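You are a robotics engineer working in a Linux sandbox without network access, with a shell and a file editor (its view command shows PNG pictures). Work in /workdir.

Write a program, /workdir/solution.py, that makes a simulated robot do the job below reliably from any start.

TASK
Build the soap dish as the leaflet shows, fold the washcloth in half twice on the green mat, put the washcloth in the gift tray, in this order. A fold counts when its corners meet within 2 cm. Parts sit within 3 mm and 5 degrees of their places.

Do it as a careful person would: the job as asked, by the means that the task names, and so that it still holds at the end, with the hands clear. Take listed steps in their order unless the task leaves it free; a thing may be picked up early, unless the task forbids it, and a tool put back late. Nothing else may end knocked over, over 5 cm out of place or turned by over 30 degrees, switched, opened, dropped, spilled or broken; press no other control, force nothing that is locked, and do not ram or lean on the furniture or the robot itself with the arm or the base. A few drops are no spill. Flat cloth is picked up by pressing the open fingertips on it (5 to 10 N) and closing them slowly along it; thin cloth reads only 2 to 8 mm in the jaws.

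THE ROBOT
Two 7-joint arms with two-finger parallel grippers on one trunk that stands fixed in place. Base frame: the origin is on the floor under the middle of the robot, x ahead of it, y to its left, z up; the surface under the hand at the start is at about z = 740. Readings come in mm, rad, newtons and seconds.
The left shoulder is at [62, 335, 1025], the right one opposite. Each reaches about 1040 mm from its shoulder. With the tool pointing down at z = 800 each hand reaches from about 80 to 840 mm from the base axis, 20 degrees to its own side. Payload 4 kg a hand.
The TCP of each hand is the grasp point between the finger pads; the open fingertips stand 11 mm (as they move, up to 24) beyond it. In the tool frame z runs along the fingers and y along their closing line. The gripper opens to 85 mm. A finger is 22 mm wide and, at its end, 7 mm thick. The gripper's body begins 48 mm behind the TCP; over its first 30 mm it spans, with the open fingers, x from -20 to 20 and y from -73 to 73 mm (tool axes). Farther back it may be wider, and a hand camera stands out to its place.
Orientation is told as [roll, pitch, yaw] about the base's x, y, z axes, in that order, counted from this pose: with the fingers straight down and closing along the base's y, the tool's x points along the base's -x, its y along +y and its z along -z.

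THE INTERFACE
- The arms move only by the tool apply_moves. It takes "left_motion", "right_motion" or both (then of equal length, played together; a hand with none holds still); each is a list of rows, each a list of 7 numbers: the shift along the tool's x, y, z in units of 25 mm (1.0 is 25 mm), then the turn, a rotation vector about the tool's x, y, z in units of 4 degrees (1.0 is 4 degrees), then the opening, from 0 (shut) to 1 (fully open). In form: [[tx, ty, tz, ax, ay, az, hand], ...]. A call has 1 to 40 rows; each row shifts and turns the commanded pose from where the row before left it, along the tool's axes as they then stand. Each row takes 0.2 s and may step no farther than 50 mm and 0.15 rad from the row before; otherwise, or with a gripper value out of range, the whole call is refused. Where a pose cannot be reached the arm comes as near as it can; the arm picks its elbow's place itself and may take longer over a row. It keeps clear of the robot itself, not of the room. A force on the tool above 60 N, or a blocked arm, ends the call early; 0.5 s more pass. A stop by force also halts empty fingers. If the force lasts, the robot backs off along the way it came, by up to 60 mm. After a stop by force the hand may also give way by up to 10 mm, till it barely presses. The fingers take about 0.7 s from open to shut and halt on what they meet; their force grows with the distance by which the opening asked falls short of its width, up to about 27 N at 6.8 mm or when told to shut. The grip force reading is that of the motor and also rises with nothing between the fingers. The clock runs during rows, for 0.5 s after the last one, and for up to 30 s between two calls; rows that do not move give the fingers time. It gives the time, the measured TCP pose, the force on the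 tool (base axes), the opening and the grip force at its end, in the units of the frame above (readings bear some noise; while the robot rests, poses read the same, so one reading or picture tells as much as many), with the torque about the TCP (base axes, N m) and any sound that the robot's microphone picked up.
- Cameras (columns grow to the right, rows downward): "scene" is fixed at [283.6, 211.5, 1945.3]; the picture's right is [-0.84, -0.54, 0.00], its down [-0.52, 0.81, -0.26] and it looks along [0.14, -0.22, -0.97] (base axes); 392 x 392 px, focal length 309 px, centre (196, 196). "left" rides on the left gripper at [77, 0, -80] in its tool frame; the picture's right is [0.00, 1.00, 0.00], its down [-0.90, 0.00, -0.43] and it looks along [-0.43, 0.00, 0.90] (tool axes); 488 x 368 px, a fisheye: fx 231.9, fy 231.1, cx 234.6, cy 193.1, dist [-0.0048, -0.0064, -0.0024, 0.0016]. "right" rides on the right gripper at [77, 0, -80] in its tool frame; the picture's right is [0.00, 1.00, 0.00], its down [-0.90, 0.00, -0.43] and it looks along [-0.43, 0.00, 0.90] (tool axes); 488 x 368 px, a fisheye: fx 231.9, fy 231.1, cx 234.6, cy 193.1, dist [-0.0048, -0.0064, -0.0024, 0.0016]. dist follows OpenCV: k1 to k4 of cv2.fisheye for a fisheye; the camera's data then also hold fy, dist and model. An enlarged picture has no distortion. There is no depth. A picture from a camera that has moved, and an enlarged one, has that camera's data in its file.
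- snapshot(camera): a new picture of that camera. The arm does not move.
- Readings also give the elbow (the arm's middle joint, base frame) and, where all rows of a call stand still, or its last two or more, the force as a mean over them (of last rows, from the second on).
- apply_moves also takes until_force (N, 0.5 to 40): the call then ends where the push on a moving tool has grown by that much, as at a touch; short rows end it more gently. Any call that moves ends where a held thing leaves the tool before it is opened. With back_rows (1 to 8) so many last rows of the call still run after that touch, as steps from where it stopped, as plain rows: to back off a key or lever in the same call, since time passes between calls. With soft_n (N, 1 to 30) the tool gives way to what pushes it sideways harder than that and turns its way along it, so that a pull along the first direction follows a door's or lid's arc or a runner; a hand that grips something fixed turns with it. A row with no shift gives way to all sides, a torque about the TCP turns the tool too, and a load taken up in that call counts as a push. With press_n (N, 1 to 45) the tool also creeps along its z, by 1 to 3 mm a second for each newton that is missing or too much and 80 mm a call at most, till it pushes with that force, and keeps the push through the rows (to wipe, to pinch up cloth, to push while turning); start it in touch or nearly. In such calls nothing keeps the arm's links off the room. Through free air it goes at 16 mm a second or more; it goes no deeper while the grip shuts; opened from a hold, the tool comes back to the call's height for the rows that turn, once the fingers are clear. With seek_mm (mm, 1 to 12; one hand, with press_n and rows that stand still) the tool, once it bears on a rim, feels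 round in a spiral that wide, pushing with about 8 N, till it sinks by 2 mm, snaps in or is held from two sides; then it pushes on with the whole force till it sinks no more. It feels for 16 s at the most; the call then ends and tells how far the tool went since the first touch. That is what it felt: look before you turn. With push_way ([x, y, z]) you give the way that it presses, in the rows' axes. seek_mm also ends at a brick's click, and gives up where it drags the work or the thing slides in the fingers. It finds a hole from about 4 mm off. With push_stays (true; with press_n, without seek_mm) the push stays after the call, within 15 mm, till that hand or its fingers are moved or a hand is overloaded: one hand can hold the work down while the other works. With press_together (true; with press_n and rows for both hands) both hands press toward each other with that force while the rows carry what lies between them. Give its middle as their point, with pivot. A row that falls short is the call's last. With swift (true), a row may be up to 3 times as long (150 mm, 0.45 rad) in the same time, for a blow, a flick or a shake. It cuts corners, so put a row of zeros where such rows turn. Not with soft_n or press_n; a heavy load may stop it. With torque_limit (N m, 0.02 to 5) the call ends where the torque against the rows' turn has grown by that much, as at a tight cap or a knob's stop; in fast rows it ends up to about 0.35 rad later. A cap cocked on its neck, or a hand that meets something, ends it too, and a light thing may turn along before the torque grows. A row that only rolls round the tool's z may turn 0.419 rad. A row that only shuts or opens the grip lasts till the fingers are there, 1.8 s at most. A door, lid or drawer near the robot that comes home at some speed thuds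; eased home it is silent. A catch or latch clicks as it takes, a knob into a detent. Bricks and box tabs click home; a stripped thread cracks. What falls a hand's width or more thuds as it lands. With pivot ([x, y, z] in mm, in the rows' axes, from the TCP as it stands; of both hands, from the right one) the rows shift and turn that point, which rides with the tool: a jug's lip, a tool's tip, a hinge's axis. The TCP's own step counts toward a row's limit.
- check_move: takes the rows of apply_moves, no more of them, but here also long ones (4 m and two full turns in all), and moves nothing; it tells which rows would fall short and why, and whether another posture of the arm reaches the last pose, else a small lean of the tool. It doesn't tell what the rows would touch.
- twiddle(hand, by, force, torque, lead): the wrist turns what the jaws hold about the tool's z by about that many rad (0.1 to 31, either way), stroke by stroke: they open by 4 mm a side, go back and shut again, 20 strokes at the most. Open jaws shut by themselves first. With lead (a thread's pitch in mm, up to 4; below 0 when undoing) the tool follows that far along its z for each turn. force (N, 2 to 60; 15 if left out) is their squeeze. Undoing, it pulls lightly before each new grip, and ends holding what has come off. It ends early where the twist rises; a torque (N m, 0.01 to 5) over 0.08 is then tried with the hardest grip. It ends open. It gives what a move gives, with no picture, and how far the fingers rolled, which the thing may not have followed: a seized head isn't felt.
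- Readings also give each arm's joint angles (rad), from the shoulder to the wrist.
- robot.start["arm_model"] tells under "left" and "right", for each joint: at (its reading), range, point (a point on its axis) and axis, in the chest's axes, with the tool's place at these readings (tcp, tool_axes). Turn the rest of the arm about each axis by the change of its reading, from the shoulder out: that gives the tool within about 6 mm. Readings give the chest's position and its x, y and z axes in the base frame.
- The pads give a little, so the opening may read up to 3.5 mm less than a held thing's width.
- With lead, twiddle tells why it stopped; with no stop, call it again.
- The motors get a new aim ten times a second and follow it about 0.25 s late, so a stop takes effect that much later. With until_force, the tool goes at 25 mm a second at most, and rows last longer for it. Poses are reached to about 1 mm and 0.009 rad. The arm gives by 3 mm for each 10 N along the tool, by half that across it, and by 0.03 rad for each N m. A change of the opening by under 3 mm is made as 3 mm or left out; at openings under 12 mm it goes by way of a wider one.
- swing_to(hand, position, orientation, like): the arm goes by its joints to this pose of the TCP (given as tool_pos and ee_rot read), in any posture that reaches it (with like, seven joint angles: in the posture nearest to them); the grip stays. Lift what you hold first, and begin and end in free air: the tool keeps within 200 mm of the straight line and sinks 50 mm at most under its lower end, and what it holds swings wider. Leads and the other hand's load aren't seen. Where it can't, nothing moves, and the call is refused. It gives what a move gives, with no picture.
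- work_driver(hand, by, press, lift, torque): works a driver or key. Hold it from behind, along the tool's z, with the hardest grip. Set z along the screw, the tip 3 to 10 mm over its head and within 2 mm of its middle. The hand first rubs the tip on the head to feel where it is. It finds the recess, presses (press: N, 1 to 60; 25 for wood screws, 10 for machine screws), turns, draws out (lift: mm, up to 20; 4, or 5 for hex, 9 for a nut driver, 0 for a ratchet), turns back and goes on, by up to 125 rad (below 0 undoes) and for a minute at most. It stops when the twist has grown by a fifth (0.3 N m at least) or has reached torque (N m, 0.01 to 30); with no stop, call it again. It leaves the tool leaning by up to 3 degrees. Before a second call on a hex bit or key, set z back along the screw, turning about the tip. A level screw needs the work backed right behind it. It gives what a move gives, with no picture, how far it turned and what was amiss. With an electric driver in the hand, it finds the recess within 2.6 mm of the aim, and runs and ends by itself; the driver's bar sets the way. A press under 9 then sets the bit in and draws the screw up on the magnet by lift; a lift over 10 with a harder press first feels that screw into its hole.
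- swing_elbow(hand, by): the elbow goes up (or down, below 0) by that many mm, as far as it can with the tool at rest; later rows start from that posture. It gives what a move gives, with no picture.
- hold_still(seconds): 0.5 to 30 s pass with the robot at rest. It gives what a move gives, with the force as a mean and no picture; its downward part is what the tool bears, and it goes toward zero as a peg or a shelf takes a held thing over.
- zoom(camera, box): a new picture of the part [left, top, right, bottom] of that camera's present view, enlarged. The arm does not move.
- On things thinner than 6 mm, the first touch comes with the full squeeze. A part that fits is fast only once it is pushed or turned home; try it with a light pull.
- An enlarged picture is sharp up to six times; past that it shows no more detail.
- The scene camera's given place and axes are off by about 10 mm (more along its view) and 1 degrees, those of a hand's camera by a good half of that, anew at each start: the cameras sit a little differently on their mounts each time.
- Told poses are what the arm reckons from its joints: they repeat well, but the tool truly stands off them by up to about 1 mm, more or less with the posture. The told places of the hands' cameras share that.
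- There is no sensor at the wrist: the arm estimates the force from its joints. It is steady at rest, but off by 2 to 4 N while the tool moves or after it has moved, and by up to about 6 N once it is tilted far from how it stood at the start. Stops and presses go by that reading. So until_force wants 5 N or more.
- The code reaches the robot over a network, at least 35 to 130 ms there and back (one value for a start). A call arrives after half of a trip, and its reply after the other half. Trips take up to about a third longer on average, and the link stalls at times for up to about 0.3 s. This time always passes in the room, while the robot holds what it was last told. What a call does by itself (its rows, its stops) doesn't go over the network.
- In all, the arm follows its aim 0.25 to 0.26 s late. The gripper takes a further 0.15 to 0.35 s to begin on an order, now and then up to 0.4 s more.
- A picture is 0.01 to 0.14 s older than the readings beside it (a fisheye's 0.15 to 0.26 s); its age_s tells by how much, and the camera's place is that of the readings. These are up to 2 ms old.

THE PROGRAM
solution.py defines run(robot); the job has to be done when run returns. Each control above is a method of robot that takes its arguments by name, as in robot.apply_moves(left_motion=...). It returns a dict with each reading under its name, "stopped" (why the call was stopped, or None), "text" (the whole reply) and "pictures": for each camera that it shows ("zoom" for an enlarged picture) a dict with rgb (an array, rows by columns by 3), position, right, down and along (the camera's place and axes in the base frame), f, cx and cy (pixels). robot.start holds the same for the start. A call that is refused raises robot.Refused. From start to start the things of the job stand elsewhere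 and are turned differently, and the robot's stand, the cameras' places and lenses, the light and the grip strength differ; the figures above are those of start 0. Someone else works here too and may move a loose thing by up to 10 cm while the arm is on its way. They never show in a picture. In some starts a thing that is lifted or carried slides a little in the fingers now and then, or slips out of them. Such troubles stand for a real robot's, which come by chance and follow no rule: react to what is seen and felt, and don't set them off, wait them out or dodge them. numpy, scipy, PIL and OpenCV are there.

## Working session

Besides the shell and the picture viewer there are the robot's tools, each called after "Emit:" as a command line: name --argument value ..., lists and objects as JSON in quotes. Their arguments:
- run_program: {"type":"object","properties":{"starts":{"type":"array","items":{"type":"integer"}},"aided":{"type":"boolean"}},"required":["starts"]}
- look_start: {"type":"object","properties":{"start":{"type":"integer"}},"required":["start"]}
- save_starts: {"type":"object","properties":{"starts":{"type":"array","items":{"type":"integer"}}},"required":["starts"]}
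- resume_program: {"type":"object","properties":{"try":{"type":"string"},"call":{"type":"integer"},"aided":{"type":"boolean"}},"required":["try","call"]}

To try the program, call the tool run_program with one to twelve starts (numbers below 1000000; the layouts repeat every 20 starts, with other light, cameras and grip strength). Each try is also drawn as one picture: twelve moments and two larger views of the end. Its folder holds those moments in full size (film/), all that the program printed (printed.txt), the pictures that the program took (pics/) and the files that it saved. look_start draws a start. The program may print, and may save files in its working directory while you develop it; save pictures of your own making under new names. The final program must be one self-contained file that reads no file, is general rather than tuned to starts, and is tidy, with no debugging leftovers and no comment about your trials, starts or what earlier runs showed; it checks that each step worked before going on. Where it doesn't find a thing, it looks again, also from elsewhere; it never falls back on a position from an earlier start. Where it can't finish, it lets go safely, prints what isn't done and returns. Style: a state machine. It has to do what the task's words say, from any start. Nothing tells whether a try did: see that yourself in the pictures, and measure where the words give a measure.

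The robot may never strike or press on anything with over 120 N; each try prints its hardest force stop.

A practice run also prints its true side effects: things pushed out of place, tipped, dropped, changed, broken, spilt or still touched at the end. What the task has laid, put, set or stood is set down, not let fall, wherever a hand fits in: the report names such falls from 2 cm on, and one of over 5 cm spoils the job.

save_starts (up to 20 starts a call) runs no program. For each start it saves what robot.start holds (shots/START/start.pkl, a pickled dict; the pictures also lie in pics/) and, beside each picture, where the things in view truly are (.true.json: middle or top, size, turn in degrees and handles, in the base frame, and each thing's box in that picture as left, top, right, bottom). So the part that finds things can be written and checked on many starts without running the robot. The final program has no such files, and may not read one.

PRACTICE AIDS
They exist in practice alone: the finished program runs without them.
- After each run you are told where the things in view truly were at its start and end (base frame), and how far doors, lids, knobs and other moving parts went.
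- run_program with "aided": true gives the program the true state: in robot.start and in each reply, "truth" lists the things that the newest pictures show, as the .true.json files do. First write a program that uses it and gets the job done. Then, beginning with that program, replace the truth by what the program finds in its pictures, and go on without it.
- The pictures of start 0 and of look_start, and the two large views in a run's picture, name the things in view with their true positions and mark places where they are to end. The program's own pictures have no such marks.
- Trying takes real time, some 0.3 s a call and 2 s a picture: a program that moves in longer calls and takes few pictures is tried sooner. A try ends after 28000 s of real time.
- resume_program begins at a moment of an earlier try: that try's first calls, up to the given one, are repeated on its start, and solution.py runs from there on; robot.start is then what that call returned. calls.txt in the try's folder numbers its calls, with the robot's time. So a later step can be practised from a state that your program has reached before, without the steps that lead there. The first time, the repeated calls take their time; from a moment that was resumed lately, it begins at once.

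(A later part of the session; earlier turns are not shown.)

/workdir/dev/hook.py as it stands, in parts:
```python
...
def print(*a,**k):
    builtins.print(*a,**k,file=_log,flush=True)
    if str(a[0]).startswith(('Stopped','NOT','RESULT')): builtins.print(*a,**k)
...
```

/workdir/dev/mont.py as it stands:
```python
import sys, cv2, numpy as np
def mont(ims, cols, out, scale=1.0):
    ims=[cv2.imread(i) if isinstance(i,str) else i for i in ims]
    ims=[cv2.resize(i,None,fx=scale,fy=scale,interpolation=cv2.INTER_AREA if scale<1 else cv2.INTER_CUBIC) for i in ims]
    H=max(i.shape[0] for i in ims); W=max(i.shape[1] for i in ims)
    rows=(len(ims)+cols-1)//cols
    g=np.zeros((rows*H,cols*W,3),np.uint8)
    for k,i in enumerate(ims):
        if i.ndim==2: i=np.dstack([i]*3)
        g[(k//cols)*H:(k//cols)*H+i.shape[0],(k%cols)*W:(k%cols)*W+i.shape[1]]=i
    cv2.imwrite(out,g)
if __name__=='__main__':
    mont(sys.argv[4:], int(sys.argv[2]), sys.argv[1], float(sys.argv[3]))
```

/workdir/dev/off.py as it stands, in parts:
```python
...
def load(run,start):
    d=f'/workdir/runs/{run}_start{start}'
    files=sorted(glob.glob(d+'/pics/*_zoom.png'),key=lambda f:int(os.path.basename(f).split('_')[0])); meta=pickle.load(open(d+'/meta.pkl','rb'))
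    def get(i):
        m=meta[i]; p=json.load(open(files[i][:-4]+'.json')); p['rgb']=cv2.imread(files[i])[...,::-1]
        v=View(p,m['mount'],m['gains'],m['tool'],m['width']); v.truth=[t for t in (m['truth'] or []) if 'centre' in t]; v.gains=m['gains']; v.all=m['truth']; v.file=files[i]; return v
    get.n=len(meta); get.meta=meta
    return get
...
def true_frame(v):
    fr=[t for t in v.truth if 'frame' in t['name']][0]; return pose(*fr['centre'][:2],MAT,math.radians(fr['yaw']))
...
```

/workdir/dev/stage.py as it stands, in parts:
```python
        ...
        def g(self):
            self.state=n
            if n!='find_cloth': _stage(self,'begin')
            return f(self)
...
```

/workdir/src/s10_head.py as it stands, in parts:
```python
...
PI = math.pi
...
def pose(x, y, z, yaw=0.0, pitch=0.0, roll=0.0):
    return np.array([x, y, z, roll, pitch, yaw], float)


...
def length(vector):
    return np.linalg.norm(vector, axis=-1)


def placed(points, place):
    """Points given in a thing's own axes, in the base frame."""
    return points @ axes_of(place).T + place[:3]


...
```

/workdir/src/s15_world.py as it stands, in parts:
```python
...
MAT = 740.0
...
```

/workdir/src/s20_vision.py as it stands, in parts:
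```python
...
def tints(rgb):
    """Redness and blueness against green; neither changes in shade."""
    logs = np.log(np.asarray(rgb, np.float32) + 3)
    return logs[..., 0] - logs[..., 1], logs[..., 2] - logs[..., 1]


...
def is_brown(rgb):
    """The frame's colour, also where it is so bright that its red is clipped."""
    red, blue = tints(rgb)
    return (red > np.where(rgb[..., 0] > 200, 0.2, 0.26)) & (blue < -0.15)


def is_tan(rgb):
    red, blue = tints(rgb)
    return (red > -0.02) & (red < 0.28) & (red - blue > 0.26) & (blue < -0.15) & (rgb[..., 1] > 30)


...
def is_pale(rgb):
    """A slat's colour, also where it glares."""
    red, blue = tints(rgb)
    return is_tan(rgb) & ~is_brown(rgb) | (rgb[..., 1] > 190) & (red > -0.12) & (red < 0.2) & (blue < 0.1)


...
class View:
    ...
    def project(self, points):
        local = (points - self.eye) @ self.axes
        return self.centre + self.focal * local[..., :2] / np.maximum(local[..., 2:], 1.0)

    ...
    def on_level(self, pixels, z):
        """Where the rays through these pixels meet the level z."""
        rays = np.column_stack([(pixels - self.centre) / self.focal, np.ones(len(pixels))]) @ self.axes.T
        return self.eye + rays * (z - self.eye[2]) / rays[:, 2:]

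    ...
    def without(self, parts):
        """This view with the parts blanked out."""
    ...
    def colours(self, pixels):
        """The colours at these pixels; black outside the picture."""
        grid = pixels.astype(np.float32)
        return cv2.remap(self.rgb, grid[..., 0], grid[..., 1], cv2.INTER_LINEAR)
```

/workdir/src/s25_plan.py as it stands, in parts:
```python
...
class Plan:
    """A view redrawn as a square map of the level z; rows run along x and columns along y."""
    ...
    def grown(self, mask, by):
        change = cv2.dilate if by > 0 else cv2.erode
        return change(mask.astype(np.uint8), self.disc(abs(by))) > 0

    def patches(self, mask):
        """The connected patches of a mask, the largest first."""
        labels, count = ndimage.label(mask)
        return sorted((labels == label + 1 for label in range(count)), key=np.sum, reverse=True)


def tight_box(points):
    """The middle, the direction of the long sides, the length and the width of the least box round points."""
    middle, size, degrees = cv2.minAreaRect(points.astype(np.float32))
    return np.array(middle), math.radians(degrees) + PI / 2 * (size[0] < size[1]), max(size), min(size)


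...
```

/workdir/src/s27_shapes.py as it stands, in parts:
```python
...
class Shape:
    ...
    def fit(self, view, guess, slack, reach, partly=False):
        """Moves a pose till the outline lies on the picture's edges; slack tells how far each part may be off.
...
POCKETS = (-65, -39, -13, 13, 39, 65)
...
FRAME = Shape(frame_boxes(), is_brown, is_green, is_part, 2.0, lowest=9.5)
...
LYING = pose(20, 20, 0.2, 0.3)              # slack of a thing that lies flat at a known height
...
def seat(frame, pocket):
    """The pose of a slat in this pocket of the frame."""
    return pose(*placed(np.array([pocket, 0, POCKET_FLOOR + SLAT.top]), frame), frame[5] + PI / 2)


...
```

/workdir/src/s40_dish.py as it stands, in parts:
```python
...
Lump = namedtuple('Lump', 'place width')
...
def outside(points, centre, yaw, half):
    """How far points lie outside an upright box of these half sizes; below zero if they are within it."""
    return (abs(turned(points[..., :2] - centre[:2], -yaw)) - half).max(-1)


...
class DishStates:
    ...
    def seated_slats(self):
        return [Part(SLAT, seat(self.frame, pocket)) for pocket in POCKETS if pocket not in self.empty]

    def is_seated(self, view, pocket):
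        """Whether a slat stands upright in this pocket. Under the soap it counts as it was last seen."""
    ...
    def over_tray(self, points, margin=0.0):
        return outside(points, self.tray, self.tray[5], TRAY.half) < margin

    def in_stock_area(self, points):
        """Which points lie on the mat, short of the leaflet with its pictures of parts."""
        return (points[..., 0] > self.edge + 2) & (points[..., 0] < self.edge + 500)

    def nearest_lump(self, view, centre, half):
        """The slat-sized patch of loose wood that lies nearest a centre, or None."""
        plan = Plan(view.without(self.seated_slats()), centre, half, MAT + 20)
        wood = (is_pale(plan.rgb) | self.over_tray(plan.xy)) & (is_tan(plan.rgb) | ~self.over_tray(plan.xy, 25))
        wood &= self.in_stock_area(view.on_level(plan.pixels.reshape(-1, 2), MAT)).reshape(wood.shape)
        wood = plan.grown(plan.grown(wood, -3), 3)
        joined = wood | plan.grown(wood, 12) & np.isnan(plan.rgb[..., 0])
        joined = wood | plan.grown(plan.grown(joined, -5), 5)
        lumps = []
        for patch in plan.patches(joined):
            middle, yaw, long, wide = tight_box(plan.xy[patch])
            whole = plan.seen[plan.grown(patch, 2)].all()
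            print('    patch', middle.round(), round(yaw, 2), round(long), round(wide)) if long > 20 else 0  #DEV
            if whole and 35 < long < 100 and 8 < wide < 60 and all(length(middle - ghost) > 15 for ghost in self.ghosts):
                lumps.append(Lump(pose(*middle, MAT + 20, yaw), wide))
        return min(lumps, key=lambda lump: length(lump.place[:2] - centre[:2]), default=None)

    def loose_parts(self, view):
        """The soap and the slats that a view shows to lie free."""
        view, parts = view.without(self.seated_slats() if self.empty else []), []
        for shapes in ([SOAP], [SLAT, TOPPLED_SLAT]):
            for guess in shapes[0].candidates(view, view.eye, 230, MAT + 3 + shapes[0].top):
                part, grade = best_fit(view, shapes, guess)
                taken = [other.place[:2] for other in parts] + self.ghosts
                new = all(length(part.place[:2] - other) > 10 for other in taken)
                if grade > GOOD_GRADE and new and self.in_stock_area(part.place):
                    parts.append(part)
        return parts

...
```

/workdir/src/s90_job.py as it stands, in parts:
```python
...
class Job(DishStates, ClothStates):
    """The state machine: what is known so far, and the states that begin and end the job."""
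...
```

```bash
cd /workdir; cat dev/build.sh dev/hook.py dev/e4.py dev/e8.py dev/off.py; ls; ls tries | tail -30
```

```text
#!/bin/bash
# build.sh [extra files...] : dev build; build.sh final : stripped
cd /workdir
if [ "$1" == final ]; then cat src/s*.py | grep -v '#DEV' | cat -s > /tmp/f.py; python3 dev/tidy.py /tmp/f.py > solution.py; else cat src/s*.py "$@" > solution.py; fi
python3 -m py_compile solution.py

import builtins
_log=open('log.txt','w')
def print(*a,**k):
    builtins.print(*a,**k,file=_log,flush=True)
    if str(a[0]).startswith(('Stopped','NOT','RESULT')): builtins.print(*a,**k)
np.set_printoptions(precision=2,suppress=True,linewidth=200)
import pickle,os
_meta=[]
_look=Arms.look
def _wrapped(self,hand,*a,**k):
    v=_look(self,hand,*a,**k)
    _meta.append(dict(hand=hand,mount=self.mount[hand].copy(),gains=self.gains[hand].copy(),tool=v.tool,width=v.width,truth=self.truth,t=self.reading['t']))
    pickle.dump(_meta,open('meta.pkl','wb')); print('      [view %d]'%(len(_meta)-1))
    return v
Arms.look=_wrapped

def _dish_result(job):
    T=[]
    for h,c in (('right',job.frame),):
        job.arms.travel('right',lookout(c,250,PI),rest=1); job.arms.look('right',c,200); T=job.arms.truth or []
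    fr=[t for t in T if 'frame' in t['name']]
    if not fr: return
    f=pose(*fr[0]['centre'][:2],MAT,math.radians(fr[0]['yaw'])); o=[]
    for t in T:
        if t['name']=='wooden slat' or 'soap bar' in t['name']:
            l=(np.array(t['centre'])-f[:3])@axes_of(f); o.append((round(l[0]),round(l[1]),round(l[2]),t['tilt'],round(wrap(t['yaw']-fr[0]['yaw'],90))))
    print('RESULT',[x for x in sorted(o) if not (abs(x[1])<=1 and x[2]==19 and x[3]==0)],len(o),{k[:9]:v for k,v in job.visits.items() if v>1})

def _truth(job):
    for t in job.arms.truth or []:
        if t['name']=='washcloth': return t
def _spread(C): return length(C[:,None]-C[None]).max()
def _report(self):
    t=_truth(self); o=self.cloth; n=self.nrep=getattr(self,'nrep',-1)+1
    im=np.ascontiguousarray(o.plan.rgb[::-1,::-1,::-1].clip(0,255).astype(np.uint8)); N=len(im)-1
    px=lambda p: tuple(N-int(v) for v in ((p[:2]-o.plan.origin)/o.plan.grain)[::-1])
    s=''
    if t:
        C=np.array(t['own_corners'])
        for k in C: cv2.circle(im,px(k),2,(0,255,255),-1)
        D=length(C[:,None]-C[None]); pairs=min(((0,1,2,3),(0,3,1,2)),key=lambda p:D[p[0],p[1]]+D[p[2],p[3]])
        if self.folds==1: s=' '.join(str((C[a]-C[b]).round().astype(int)) for a,b in (pairs[:2],pairs[2:]))
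        if self.folds>=2: s='spread %.0f/%.0f '%(_spread(C),_spread(C[:,:2]))+str((C-[*C[:,:2].mean(0),MAT]).round().astype(int).tolist())
        if self.folds==0: s='sides '+str([round(D[i,(i+1)%4]) for i in range(4)])
        print('    TRUE open',t['lies_open'],s); self.last=getattr(self,'last','')+(' |'+s[:26 if self.folds==1 else 12] if self.folds else '')
    x,y=px(o.middle); x=min(max(x,180),N-180); y=min(max(y,180),N-180)
    im=im[y-180:y+180,x-180:x+180].copy(); cv2.putText(im,s[:44].replace(' ',',').replace(',,',','),(2,14),0,0.5,(0,255,255))
    cv2.imwrite('c%d.png'%n,im)
FILM=False
def _film(self,tag='',hands=HANDS):
    print('   ',tag,[self.arms.width(h) for h in hands])
    if FILM: _tc(self,tag); _snap(self.arms,hands)
Job.report=_report; Job.film=_film

_frames=[]
def _snap(arms,hands=HANDS):
    for h in hands:
        p=arms.place(h); tip=p[:3]+tool_axes(p)[:,2]*28
        v=_look(arms,h,tip,55); _frames.append((h,cv2.resize(v.rgb[...,::-1].clip(0,255).astype(np.uint8),(200,200),interpolation=cv2.INTER_AREA)))
    rows=[[f for k,f in _frames if k==h] for h in HANDS]; n=max(map(len,rows))
    cv2.imwrite('snap.png',np.vstack([np.hstack(r+[np.zeros((200,200,3),np.uint8)]*(n-len(r))) for r in rows]))
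def _resume(robot,src,cls=None):
    j=(cls or Job)(robot); meta=pickle.load(open('/workdir/runs/'+src+'/meta.pkl','rb'))
    for m in meta: j.arms.mount[m['hand']]=m['mount']; j.arms.gains[m['hand']]=m['gains']
    T={t['name']:t for m in meta[::-1] for t in m['truth'] or [] if 'centre' in t}
    for k,n in (('frame','soap dish frame'),('tray','gift tray')): setattr(j,k,pose(*T[n]['centre'][:2],MAT,math.radians(T[n]['yaw'])))
    j.edge=[t for m in meta for t in m['truth'] or [] if t['name']=='green mat'][0]['top'][0]-363
    for h in HANDS:
        if j.arms.width(h)<30: j.arms.asked[h]=0
    j.plan_work(); j.spot=j.work; print('plan_work'); return j
def _tc(job,tag):
    r=job.arms.robot.snapshot(camera='scene'); t=[t for t in r.get('truth') or [] if t['name']=='washcloth']
    if not t:
        r=job.arms.robot.snapshot(camera='left'); t=[t for t in r.get('truth') or [] if t['name']=='washcloth']
    C=np.array(t[0]['own_corners']) if t else np.zeros((4,3))
    print('   ',tag,(C-[0,0,MAT]).round().astype(int).tolist(),[job.arms.width(h) for h in HANDS],'spread %.0f'%_spread(C[:,:2]))
def _side(job,hand,az,dist=150,h=60):
    """side picture from azimuth az"""
    a=job.arms; c=job.cloth.middle; yaw=wrist_yaw(hand,c,az+PI,2*PI)
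    p=pose(*(c+dist*unit(az)),MAT+h+60,yaw,-0.3); p[:3]-=tool_axes(p)@CAMERA
    a.travel(hand,p,width=85,rest=1); v=_look(a,hand,[*c,MAT+10],95); _frames.append((hand,cv2.resize(v.rgb[...,::-1].clip(0,255).astype(np.uint8),(200,200),interpolation=cv2.INTER_AREA)))
    job.nside=getattr(job,'nside',-1)+1; cv2.imwrite('side%d.png'%job.nside,v.rgb[...,::-1].clip(0,255).astype(np.uint8))
def run(robot):
    j=Job(robot); j.run(j.get_ready); j.run(j.leave)
    print('RESULT',sorted(j.done),{k[:9]:v for k,v in j.visits.items() if v>1 and k not in ('inspect_dish','find_parts','inspect_soap')},round(j.arms.reading['t']),getattr(j,'last',''))

def run(robot):
    j=_resume(robot,'051_start112'); j.arms.asked['right']=16
    j.plan_work=lambda:None; j.plan_work.__name__='end'
    j.run(j.inspect_dish); _dish_result(j)
import glob,pickle,json,sys,os
sys.path.insert(0,'/workdir/dev')
from mont import mont
exec(''.join(open(f).read() for f in sorted(glob.glob('/workdir/src/s*.py'))))
np.set_printoptions(precision=2,suppress=True,linewidth=200)
def overlay(view,items,k=2):
    im=cv2.resize(view.rgb[...,::-1].clip(0,255).astype(np.uint8),None,fx=k,fy=k,interpolation=cv2.INTER_CUBIC)
    for shape,place in items:
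        p,_=shape.outline(view,place)
        for u in view.project(placed(p,place)): cv2.circle(im,(int((u[0]*k+(k-1)/2)*8),int((u[1]*k+(k-1)/2)*8)),8,(0,255,255),-1,cv2.LINE_AA,3)
    return im
def load(run,start):
    d=f'/workdir/runs/{run}_start{start}'
    files=sorted(glob.glob(d+'/pics/*_zoom.png'),key=lambda f:int(os.path.basename(f).split('_')[0])); meta=pickle.load(open(d+'/meta.pkl','rb'))
    def get(i):
        m=meta[i]; p=json.load(open(files[i][:-4]+'.json')); p['rgb']=cv2.imread(files[i])[...,::-1]
        v=View(p,m['mount'],m['gains'],m['tool'],m['width']); v.truth=[t for t in (m['truth'] or []) if 'centre' in t]; v.gains=m['gains']; v.all=m['truth']; v.file=files[i]; return v
    get.n=len(meta); get.meta=meta
    return get
def dbg(v,shape,f,k=2,reach=1.2,im=None):
    if im is None: im=cv2.resize(v.rgb[...,::-1].clip(0,255).astype(np.uint8),None,fx=k,fy=k,interpolation=cv2.INTER_CUBIC)
    r=shape.edges(v,f,reach)
    if r is None: return im
    p,o,e,w,found=r
    for u,ee,ok in zip(v.project(placed(p,f)),e,found):
        cv2.circle(im,(int(u[0]*k),int(u[1]*k)),2,(0,255,255) if ok else (255,0,0),-1)
        if ok: cv2.circle(im,(int(ee[0]*k),int(ee[1]*k)),1,(0,0,255),-1)
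    return im
def true_frame(v):
    fr=[t for t in v.truth if 'frame' in t['name']][0]; return pose(*fr['centre'][:2],MAT,math.radians(fr['yaw']))
def cloth_views(run,start):
    """(folds attempted, shown, view, outline, true corners) for each find_cloth"""
    g=load(run,start); last=None; out=[]
    for l in open(f'/workdir/runs/{run}_start{start}/log.txt'):
        if '[view' in l: last=int(l.split()[1][:-1])
        if l.startswith('    cloth '):
            w=l.split(); k=int(w[1]); mid=np.array([float(x) for x in l[l.index('[')+1:l.index(']')].split()])
            out.append((k,w[2],last,mid))
    def get(i):
        k,sh,n,mid=out[i]; v=g(n); tr=[t for t in v.all if t['name']=='gift tray']
        intray=bool(tr) and length(mid-(tr[0].get('centre') or tr[0]['top'])[:2])<100
        plan=Plan(v,mid,220,(745 if intray else 740)+4.5*2**k); bare=np.ones(plan.xy.shape[:2],bool)
        if tr: t=tr[0]; bare=outside(plan.xy,np.array(t.get('centre') or t['top']),math.radians(t['yaw']),TRAY.half)>20
        bare&=plan.xy[...,0]>[t for m in g.meta for t in m['truth'] or [] if t['name']=='green mat'][0]['top'][0]-368
        return v,Outline(plan,cloth_patch(plan,bare)),np.array([t for t in v.all if t['name']=='washcloth'][0]['own_corners'])
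    get.list=out
    return get
__pycache__
dev
pics
runs
shots
solution.py
src
src_bak_0910
src_bak_1250
src_bak_1405
src_bak_1450
src_bak_1610
start0
vls: cannot access 'tries': No such file or directory
```

```bash
cd /workdir; ls runs | tail -40; cat dev/seat.py; head -60 runs/060_start112/log.txt
```

```text
049_start86
049_start87
049_start88
049_start89
049_start90
049_start96
049_start99
050_start100
050_start101
050_start102
050_start103
050_start104
050_start105
050_start106
050_start107
050_start108
050_start109
050_start110
050_start111
051_start104
051_start110
051_start112
051_start113
051_start114
051_start115
051_start116
051_start117
051_start118
051_start119
051_start81
051_start87
052_start112
053_start112
054_start112
055_start112
056_start112
057_start112
058_start112
059_start112
060_start112
import warnings; warnings.simplefilter('ignore')
import sys; sys.path.insert(0,'/workdir/dev')
from off import *
from multiprocessing import Pool

def one(d):
    run,st=os.path.basename(d).split('_start'); out=[]
    try: g=load(run,st)
    except Exception: return out
    state=''
    for l in open(d+'/log.txt'):
        if not l.startswith(' '): state=l.split()[0]
        if '[view' in l: last=int(l.split()[1][:-1])
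        if state=='inspect_dish' and l.startswith('    frame') and float(l.split()[-1])>0.6:
            v=g(last)
            try: f=true_frame(v)
            except Exception: continue
            f,gr=FRAME.fit(v,f,LYING,6.0); ft=true_frame(v)
            S=[((np.array(t['centre'])-ft[:3])@axes_of(ft),t['tilt']) for t in v.truth if t['name']=='wooden slat']
            soap=[pose(*t['centre'],math.radians(t['yaw'])) for t in v.truth if 'soap bar' in t['name'] and length(np.array(t['centre'][:2])-f[:2])<20]
            for p in POCKETS:
                near=[(q,t) for q,t in S if abs(q[0]-p)<13 and abs(q[1])<25]
                ok=any(abs(q[0]-p)<2.5 and abs(q[1])<2.5 and q[2]<20 and t%180<3 for q,t in near)
                goal=seat(f,p); slat,grade=SEATED_SLAT.fit(v,goal,LYING,2.5,partly=True); S_=flanks(v,goal); e=([overhang(x) for x in S_]+[9,9])[:2]; cov=any(is_violet(x).mean()>.1 for x in S_)
                if cov: continue
                pass
                out.append((run,int(st),last,p,bool(soap),'ok' if ok else 'bad' if near else 'none',float(grade),float(abs((slat-goal)[:2]@unit(goal[5]))),float(abs(slat[5]-goal[5])),[(q.round().tolist(),t) for q,t in near],float(abs(e[0]+e[1])),float(np.abs(e).max()),*e))
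    return out
if __name__=='__main__':
    D=[d for r in sys.argv[1:] for d in sorted(glob.glob(f'/workdir/runs/{r}_start*')) if os.path.exists(d+'/log.txt')]
    R=sum(Pool(8).map(one,D),[]); pickle.dump(R,open('/tmp/seat.pkl','wb'))
    acc=lambda r:r[6]>0.5 and r[7]<1.9 and r[11]<=1.7 and r[8]<0.05
    for soap in (False,True):
      for kind in ('ok','bad','none'):
        X=[r for r in R if r[5]==kind and r[4]==soap]
        if X: print(soap,kind,len(X),'accepted',sum(map(acc,X)),np.percentile([r[6] for r in X],[0,2,10,50,90,100]),np.percentile([r[7] for r in X],[0,50,90,99.5,100]),np.percentile([r[10] for r in X],[0,50,90,99,99.7,100]),np.percentile([r[11] for r in X],[0,5,50,90,99,99.7,100]))
    seen=set()
    for r in R:
        if (r[0],r[1],r[3]) in seen: continue
        if (acc(r)!=(r[5]=='ok') or r[5]=='bad' and r[0]=='051'): seen.add((r[0],r[1],r[3])); print(r[:4],r[5],np.round(r[6:9],2),r[9],np.round(r[10:],2))
    work [531.    56.26]
plan_work
inspect_dish 160.4
      [view 0]
    frame [ 0.8  2.5 -0.1] grade 0.99
    seated? -65 [ 0.5 -0.1 -0. ] -0.001 0.93
    seated? -39 [-0.4  0.1  0. ] 0.004 0.82
    seated? -13 [0.4 0.4 0. ] -0.001 0.82
    seated? 39 [-0.2 -0.1 -0. ] 0.001 0.72
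    patch [ 408. -300.] 0.1 39 11
grab_lump 162.3
      [view 1]
    patch [ 401. -300.] 0.1 24 10
find_parts 163.8
      [view 2]
    tray [ 0.2 -0.4] grade 1.00 2
pick_part 166.5
      [view 3]
    close 0.85 [ 626.85 -225.57  752.22    0.      0.      1.66] 9.0 (0, 12, 22, 7, 0, 0, 0)
    take -0.3 11.9
set_slat 177.2
      [view 4]
    held [ 0.2  0.4 -0. ] 0.44
    slipped? [7.1 1.8 4. ] 0.09 0.51
put_aside 181.2
    aside [ 635.89 -230.43  780.03   -0.     -0.      3.23]
inspect_dish 190.7
      [view 5]
    frame [-0.   0.3  0.1] grade 1.00
find_parts 193.4
      [view 6]
    tray [0.2 0.3] grade 1.00 2
pick_part 196.2
      [view 7]
    close 1.00 [ 634.48 -231.25  752.49    0.     -0.01    0.09] 9.0 (0, 12, 22, 7, 0, 0, 0)
    take 0.0 11.9
set_slat 204.3
      [view 8]
    held [ 0.4  0.4 -0. ] 0.44
    slipped? [8. 2. 7.] -0.0 0.46
put_aside 207.1
    aside [ 635.87 -230.22  780.76   -0.01    0.      3.23]
inspect_dish 216.8
      [view 9]
    frame [-0.   0.1 -0.1] grade 1.00
find_parts 219.5
      [view 10]
    tray [-0.1 -0.4] grade 1.00 2
pick_part 222.3
      [view 11]
    close 1.00 [ 635.42 -229.33  752.8     0.     -0.01    0.09] 9.0 (0, 12, 22, 7, 0, 0, 0)
    take 0.4 11.9
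set_slat 231.2
      [view 12]
    held [1.1 0.6 0. ] 0.45
    slipped? [7.8 2.3 5.5] 0.03 0.37
put_aside 233.9
    aside [ 636.14 -230.23  781.26    0.      0.      3.23]
inspect_dish 243.6
      [view 13]
```

```bash
cd /workdir; cat > dev/col.py <<'EOF'
import warnings; warnings.simplefilter('ignore')
import sys; sys.path.insert(0,'/workdir/dev')
from off import *
from multiprocessing import Pool
def one(d):
    run,st=os.path.basename(d).split('_start'); out=[]
    try: g=load(run,st)
    except Exception: return out
    state=''; n=0
    for l in open(d+'/log.txt'):
        if not l.startswith(' '): state=l.split()[0]
        if '[view' in l: last=int(l.split()[1][:-1])
        if state=='inspect_dish' and l.startswith('    frame') and float(l.split()[-1])>0.6:
            n+=1
            if n not in (3,5): continue
            v=g(last)
            try: f=true_frame(v)
            except Exception: continue
            f,gr=FRAME.fit(v,f,LYING,6.0)
            P=np.array([[[x,s*36.5,17] for x in range(-75,76,3)] for s in (-1,1)],float)
            c=v.colours(v.project(placed(P,f))).reshape(-1,3)
            S=[t for t in v.truth if t['name']=='wooden slat' and length(np.array(t['centre'][:2])-f[:2])<75 and t['centre'][2]>757]
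            if not S: continue
            cs=np.concatenate([v.colours(v.project(placed(np.array([[[x,y,9] for x in range(-28,29,3)] for y in(-3,0,3)],float),pose(*t['centre'],f[5]+PI/2)))).reshape(-1,3) for t in S])
            out.append((run,int(st),last,np.median(c,0),np.percentile(tints(c)[0],[3,50,97]),np.percentile(tints(c)[1],[3,50,97]),np.median(cs,0),np.percentile(tints(cs)[0],[3,50,97]),np.percentile(tints(cs)[1],[3,50,97]),is_pale(cs).mean(),is_pale(c).mean()))
    return out
if __name__=='__main__':
    D=[d for r in sys.argv[1:] for d in sorted(glob.glob(f'/workdir/runs/{r}_start*')) if os.path.exists(d+'/log.txt')]
    R=sum(Pool(8).map(one,D),[])
    for r in R[::2]: print(r[1],r[3].round(),r[4],r[5],'|',r[6].round(),r[7],r[8],'%.2f %.2f'%r[9:])
EOF
python3 dev/col.py 049 050 051
```

```text
104 [244. 166. 108.] [0.25 0.39 0.52] [-0.51 -0.41 -0.31] | [247. 254. 212.] [-0.03 -0.03  0.17] [-0.37 -0.18 -0.09] 1.00 0.00
110 [202. 129.  87.] [0.28 0.46 0.52] [-0.47 -0.39 -0.35] | [276. 242. 178.] [0.11 0.13 0.15] [-0.33 -0.3  -0.27] 1.00 0.00
112 [182. 108.  71.] [0.37 0.5  0.58] [-0.57 -0.44 -0.38] | [243. 207. 146.] [0.13 0.16 0.2 ] [-0.41 -0.34 -0.3 ] 0.96 0.00
113 [193. 124.  81.] [0.18 0.45 0.52] [-0.52 -0.41 -0.31] | [212. 187. 133.] [0.06 0.12 0.16] [-0.38 -0.33 -0.28] 1.00 0.04
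114 [157.  94.  62.] [0.21 0.51 0.57] [-0.53 -0.41 -0.34] | [219. 181. 128.] [0.17 0.19 0.21] [-0.38 -0.34 -0.31] 0.82 0.02
115 [246. 158. 102.] [0.36 0.43 0.54] [-0.55 -0.42 -0.34] | [261. 234. 174.] [0.07 0.11 0.17] [-0.38 -0.3  -0.25] 1.00 0.00
116 [193. 115.  76.] [0.32 0.46 0.59] [-0.59 -0.4  -0.31] | [242. 204. 146.] [0.15 0.16 0.19] [-0.37 -0.33 -0.31] 1.00 0.00
117 [238. 150.  98.] [0.3  0.47 0.52] [-0.48 -0.41 -0.35] | [257. 237. 168.] [0.01 0.08 0.24] [-0.5  -0.35 -0.29] 0.96 0.01
118 [203. 121.  79.] [0.42 0.5  0.57] [-0.55 -0.41 -0.34] | [259. 233. 170.] [0.03 0.1  0.18] [-0.36 -0.32 -0.28] 1.00 0.00
119 [192. 119.  77.] [0.41 0.47 0.55] [-0.53 -0.42 -0.37] | [243. 206. 145.] [0.14 0.16 0.19] [-0.38 -0.34 -0.32] 1.00 0.00
81 [213. 134.  86.] [0.19 0.46 0.51] [-0.49 -0.42 -0.31] | [238. 218. 165.] [0.05 0.09 0.16] [-0.34 -0.28 -0.21] 1.00 0.04
87 [195. 123.  78.] [0.36 0.45 0.55] [-0.62 -0.41 -0.38] | [238. 203. 142.] [0.06 0.15 0.18] [-0.42 -0.35 -0.27] 1.00 0.00
```

```bash
cd /workdir; python3 dev/seat.py 051 2>&1 | head -20; python3 - <<'EOF'
import re
p='/workdir/src/s20_vision.py'; s=open(p).read()
s=s.replace("return (red > np.where(rgb[..., 0] > 200, 0.2, 0.26)) & (blue < -0.15)","return (red > np.where((rgb[..., 0] > 225) & (rgb[..., 1] > 175), 0.2, 0.26)) & (blue < -0.15)")
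open(p,'w').write(s)
EOF
echo ------; python3 dev/seat.py 051 2>&1 | head -20
```

```text
False ok 321 accepted 321 [0.54 0.59 0.76 0.91 0.98 1.  ] [0.   0.3  0.6  0.73 0.78] [0.   0.24 0.48 0.73 0.97 0.97] [0.12 0.12 0.36 0.61 1.09 1.09 1.09]
False bad 4 accepted 0 [0.47 0.48 0.5  0.71 0.87 0.88] [0.01 0.49 0.59 0.61 0.61] [0.48 2.67 3.15 3.15 3.15 3.15] [2.3  2.38 3.39 4.   4.   4.   4.  ]
False none 269 accepted 0 [0.   0.   0.   0.   0.36 0.5 ] [0.   0.   1.68 3.73 3.79] [0.73 8.   8.   8.   8.   8.  ] [1.33 4.   4.   4.   4.   4.   4.  ]
True ok 29 accepted 29 [0.66 0.69 0.81 0.88 0.91 0.94] [0.   0.21 0.51 0.64 0.65] [0.   0.24 0.48 0.48 0.48 0.48] [0.12 0.12 0.36 0.61 0.61 0.61 0.61]
('051', 104, 40, -39) bad [0.84 0.44 0.  ] [([-37.0, -0.0, 20.0], 20)] [ 0.48  2.3   2.3  -1.82]
('051', 112, 34, 13) bad [0.47 0.61 0.  ] [([11.0, -0.0, 20.0], 28)] [ 3.15  4.   -0.85  4.  ]
('051', 117, 19, 65) bad [0.88 0.01 0.  ] [([67.0, 0.0, 20.0], 20)] [ 2.18  2.79  2.79 -0.61]
------
False ok 321 accepted 321 [0.57 0.6  0.8  0.92 0.98 1.  ] [0.   0.29 0.59 0.71 0.73] [0.   0.24 0.48 0.73 0.97 0.97] [0.12 0.12 0.36 0.61 1.09 1.09 1.09]
False bad 4 accepted 0 [0.75 0.75 0.76 0.79 0.92 0.96] [0.02 0.52 0.63 0.65 0.65] [0.48 2.67 3.15 3.15 3.15 3.15] [2.3  2.38 3.39 4.   4.   4.   4.  ]
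False none 269 accepted 0 [0.   0.   0.   0.   0.36 0.5 ] [0.   0.   1.68 3.73 3.79] [0.73 8.   8.   8.   8.   8.  ] [1.33 4.   4.   4.   4.   4.   4.  ]
True ok 29 accepted 29 [0.69 0.71 0.82 0.88 0.92 0.94] [0.02 0.22 0.48 0.64 0.65] [0.   0.24 0.48 0.48 0.48 0.48] [0.12 0.12 0.36 0.61 0.61 0.61 0.61]
('051', 104, 40, -39) bad [0.82 0.46 0.  ] [([-37.0, -0.0, 20.0], 20)] [ 0.48  2.3   2.3  -1.82]
('051', 112, 34, 13) bad [0.75 0.65 0.  ] [([11.0, -0.0, 20.0], 28)] [ 3.15  4.   -0.85  4.  ]
('051', 117, 19, 65) bad [0.96 0.02 0.  ] [([67.0, 0.0, 20.0], 20)] [ 2.18  2.79  2.79 -0.61]
```

```bash
cd /workdir; cat > dev/lump.py <<'EOF'
import warnings; warnings.simplefilter('ignore')
import sys; sys.path.insert(0,'/workdir/dev')
from off import *
def mk(g,v,empty):
    j=Job.__new__(Job); j.ghosts=[]; j.empty=empty; j.visits={'inspect_dish':1}
    T={t['name']:t for m in g.meta[::-1] for t in m['truth'] or [] if 'centre' in t}
    j.tray=pose(*T['gift tray']['centre'][:2],MAT,math.radians(T['gift tray']['yaw']))
    j.frame=FRAME.fit(v,true_frame(v),LYING,6.0)[0]
    j.edge=[t for m in g.meta for t in m['truth'] or [] if t['name']=='green mat'][0]['top'][0]-363
    j.empty=list(POCKETS); j.empty=[p for p in POCKETS if not j.is_seated(v,p)]
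    return j
ims=[]
for run,st,n in (('060',112,0),('060',112,1),('060',112,5),('051',104,40),('051',117,19),('051',112,34)):
    g=load(run,st); v=g(n); j=mk(g,v,[])
    print(run,st,n,j.empty,j.nearest_lump(v,j.frame,150))
    pl=Plan(v,j.frame,100,760,0.5); ims.append(np.vstack([pl.rgb[...,::-1].clip(0,255).astype(np.uint8),np.dstack([is_pale(pl.rgb),is_tan(pl.rgb),is_brown(pl.rgb)]).astype(np.uint8)*255]))
cv2.imwrite('/workdir/v/l.png',cv2.resize(np.hstack(ims),None,fx=.7,fy=.7))
EOF
python3 dev/lump.py | grep -v seated
```

```text
    patch [ 423. -300.] 0.07 69 14
060 112 0 [13, 65] Lump(place=array([ 423.05, -299.54,  760.  ,    0.  ,    0.  ,    0.07]), width=13.893174171447754)
    patch [ 423. -299.] 0.06 69 13
060 112 1 [13, 65] Lump(place=array([ 423.29, -299.36,  760.  ,    0.  ,    0.  ,    0.06]), width=13.447342872619629)
    patch [ 414. -299.] 0.11 52 11
060 112 5 [13, 65] Lump(place=array([ 414.13, -299.28,  760.  ,    0.  ,    0.  ,    0.11]), width=11.309578895568848)
    patch [507. -50.] 0.0 67 16
051 104 40 [-39] Lump(place=array([506.53, -50.18, 760.  ,   0.  ,   0.  ,   0.  ]), width=16.0)
    patch [ 490. -317.] 0.09 70 24
051 117 19 [-65, -39, -13, 13, 65] Lump(place=array([ 489.54, -316.77,  760.  ,    0.  ,    0.  ,    0.09]), width=23.668495178222656)
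    patch [ 423. -300.] 0.03 68 14
051 112 34 [13, 65] Lump(place=array([ 422.89, -299.6 ,  760.  ,    0.  ,    0.  ,    0.03]), width=14.097930908203125)
```

View /workdir/v/l.png

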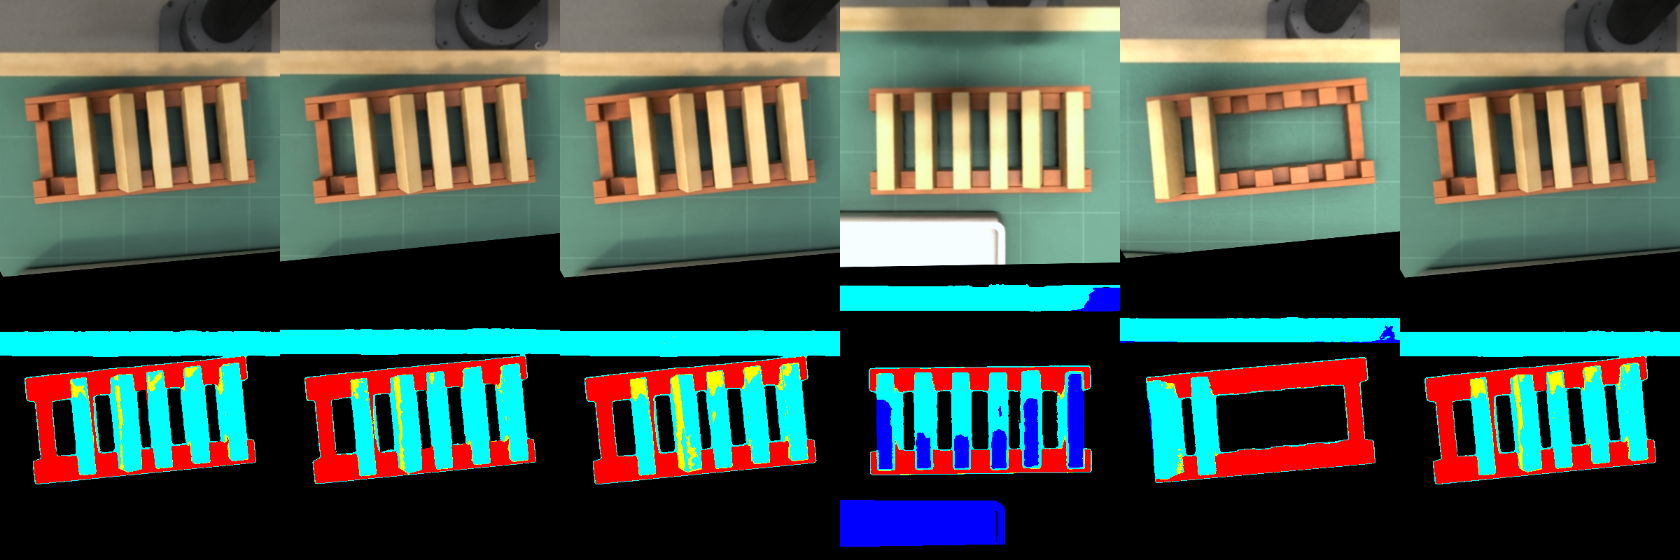

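```bash
cd /workdir; python3 - <<'EOF'
p='/workdir/src/s40_dish.py'; s=open(p).read()
old=s[s.index("    def nearest_lump(self"):s.index("    def loose_parts(self")]
new='''    def nearest_lump(self, view, centre, half):
        """The slat-sized patch of loose wood that lies nearest a centre, or None."""
        plan = Plan(view.without(self.seated_slats()), centre, half, MAT + 20)
        pale = is_pale(plan.rgb) & ~self.over_tray(plan.xy, 25)
        wood = pale | is_tan(plan.rgb) & (plan.grown(pale, 4) | self.over_tray(plan.xy, 25) & ~is_brown(plan.rgb)
                                          | self.over_tray(plan.xy))
        wood &= self.in_stock_area(view.on_level(plan.pixels.reshape(-1, 2), MAT)).reshape(wood.shape)
        wood = plan.grown(plan.grown(wood, -3), 3)
        joined = wood | plan.grown(wood, 12) & np.isnan(plan.rgb[..., 0])
        joined = wood | plan.grown(plan.grown(joined, -5), 5)
        lumps = []
        for patch in plan.patches(joined):
            middle, yaw, long, wide = tight_box(plan.xy[patch])
            print('    patch', middle.round(), round(yaw, 2), round(long), round(wide)) if long > 20 else 0  #DEV
            if plan.seen[plan.grown(patch, 2)].all() and 35 < long < 100 and 8 < wide < 60:
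                lumps.append(Lump(pose(*middle, MAT + 20, yaw), wide))
        for place in (seat(self.frame, pocket) for pocket in self.empty):
            covered = (wood & (outside(plan.xy, place, place[5], [18, 3]) < 0)).sum() * plan.grain ** 2
            if covered > 120 and all(length(lump.place[:2] - place[:2]) > 25 for lump in lumps):
                lumps.append(Lump(place, 0))
        lumps = [lump for lump in lumps if all(length(lump.place[:2] - ghost) > 15 for ghost in self.ghosts)]
        return min(lumps, key=lambda lump: length(lump.place[:2] - centre[:2]), default=None)

'''
s=s.replace(old,new); open(p,'w').write(s)
EOF
python3 dev/lump.py | grep -v seated; sed -n '/pale = is_pale/,/wood &=/p' src/s40_dish.py
```

```text
    patch [ 423. -303.] 0.1 70 20
060 112 0 [13, 65] Lump(place=array([ 422.89, -302.71,  760.  ,    0.  ,    0.  ,    0.1 ]), width=19.5760555267334)
    patch [ 424. -302.] 0.1 70 19
060 112 1 [13, 65] Lump(place=array([ 423.64, -302.3 ,  760.  ,    0.  ,    0.  ,    0.1 ]), width=19.471370697021484)
    patch [ 423. -303.] 0.1 70 19
060 112 5 [13, 65] Lump(place=array([ 422.76, -302.55,  760.  ,    0.  ,    0.  ,    0.1 ]), width=19.296945571899414)
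    patch [507. -50.] 0.02 67 17
051 104 40 [-39] Lump(place=array([506.52, -50.02, 760.  ,   0.  ,   0.  ,   0.02]), width=16.69478416442871)
    patch [ 490. -317.] 0.09 71 24
051 117 19 [-65, -39, -13, 13, 65] Lump(place=array([ 489.94, -316.73,  760.  ,    0.  ,    0.  ,    0.09]), width=23.668495178222656)
    patch [ 423. -303.] 0.1 69 19
051 112 34 [13, 65] Lump(place=array([ 423.13, -302.56,  760.  ,    0.  ,    0.  ,    0.1 ]), width=19.20062255859375)
        pale = is_pale(plan.rgb) & ~self.over_tray(plan.xy, 25)
        wood = pale | is_tan(plan.rgb) & (plan.grown(pale, 4) | self.over_tray(plan.xy, 25) & ~is_brown(plan.rgb)
                                          | self.over_tray(plan.xy))
        wood &= self.in_stock_area(view.on_level(plan.pixels.reshape(-1, 2), MAT)).reshape(wood.shape)
```

```bash
cd /workdir; python3 - <<'EOF'
p='/workdir/src/s40_dish.py'; s=open(p).read()
old=s[s.index("        pale = is_pale(plan.rgb) & ~self.over_tray"):s.index("        wood &= self.in_stock_area")]
new='''        pale = is_pale(plan.rgb) & (is_tan(plan.rgb) | ~self.over_tray(plan.xy, 25))
        wood = pale | is_tan(plan.rgb) & (plan.grown(pale, 4) | self.over_tray(plan.xy))
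'''
s=s.replace(old,new); open(p,'w').write(s)
EOF
python3 dev/lump.py | grep -v seated | grep Lump; bash dev/build.sh dev/hook.py dev/e8.py
```

```text
060 112 0 [13, 65] Lump(place=array([ 422.89, -302.71,  760.  ,    0.  ,    0.  ,    0.1 ]), width=19.5760555267334)
060 112 1 [13, 65] Lump(place=array([ 423.64, -302.3 ,  760.  ,    0.  ,    0.  ,    0.1 ]), width=19.471370697021484)
060 112 5 [13, 65] Lump(place=array([ 422.76, -302.55,  760.  ,    0.  ,    0.  ,    0.1 ]), width=19.296945571899414)
051 104 40 [-39] Lump(place=array([506.52, -50.02, 760.  ,   0.  ,   0.  ,   0.02]), width=16.69478416442871)
051 117 19 [-65, -39, -13, 13, 65] Lump(place=array([ 489.94, -316.73,  760.  ,    0.  ,    0.  ,    0.09]), width=23.668495178222656)
051 112 34 [13, 65] Lump(place=array([ 423.13, -302.56,  760.  ,    0.  ,    0.  ,    0.1 ]), width=19.20062255859375)
```

Emit:
resume_program --try "051_start112" --call 105 --aided true

```text
start 112: the program ran to its end; ended at 264 s after 77 calls; force stops 0; side effects: none; picture: runs/061_start112/film.png
truly, at the start (base frame, mm): soap dish frame middle [420.0, -295.0, 748.0], turned -84.0 degrees; wooden slat middle [740.0, -215.0, 754.0], turned 95.0 degrees; wooden slat middle [702.0, -218.0, 754.0], turned 95.0 degrees; wooden slat middle [664.0, -221.0, 754.0], turned 95.0 degrees; wooden slat middle [626.0, -225.0, 754.0], turned 95.0 degrees; wooden slat middle [588.0, -228.0, 754.0], turned 95.0 degrees; wooden slat middle [551.0, -231.0, 754.0], turned 95.0 degrees; violet soap bar middle [653.0, -316.0, 757.0], turned -175.0 degrees; washcloth middle [608.0, 115.0, 761.0], its own corners [[644.0, 52.0, 743.0], [566.0, 126.0, 743.0], [558.0, 240.0, 747.0], [733.0, 107.0, 745.0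]], 40% lying open; green mat top [734.0, -180.0, 740.0], turned 90.0 degrees; gift tray top [649.0, -269.0, 745.0], turned -175.0 degrees; gift tray middle [649.0, -269.0, 752.0], turned -175.0 degrees
truly, at the end (base frame, mm): soap dish frame middle [421.0, -293.0, 748.0], turned -84.0 degrees; wooden slat middle [417.0, -254.0, 759.0], turned 6.0 degrees; wooden slat middle [420.0, -280.0, 759.0], turned 6.0 degrees; wooden slat middle [425.0, -332.0, 759.0], turned 6.0 degrees; wooden slat middle [428.0, -357.0, 759.0], turned 6.0 degrees; wooden slat middle [422.0, -306.0, 759.0], turned -175.0 degrees; wooden slat middle [415.0, -228.0, 759.0], turned 6.0 degrees; violet soap bar middle [421.0, -291.0, 780.0], turned -85.0 degrees; washcloth middle [608.0, 115.0, 761.0], its own corners [[644.0, 52.0, 743.0], [566.0, 126.0, 743.0], [558.0, 240.0, 747.0], [733.0, 107.0, 745.0]], 40% lying open; green mat top [734.0, -180.0, 740.0], turned 90.0 degrees; gift tray top [649.0, -269.0, 745.0], turned -175.0 degrees; gift tray middle [649.0, -269.0, 752.0], turned -175.0 degrees
RESULT [(-2, 0, 40, 0, -1)] 7 {'inspect_d': 5, 'find_part': 3, 'pick_part': 3, 'set_slat': 2, 'inspect_s': 2}
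```

```bash
cd /workdir; bash dev/build.sh dev/hook.py dev/e4.py; cp -r src src_bak_1750
```

```text
(no output)
```

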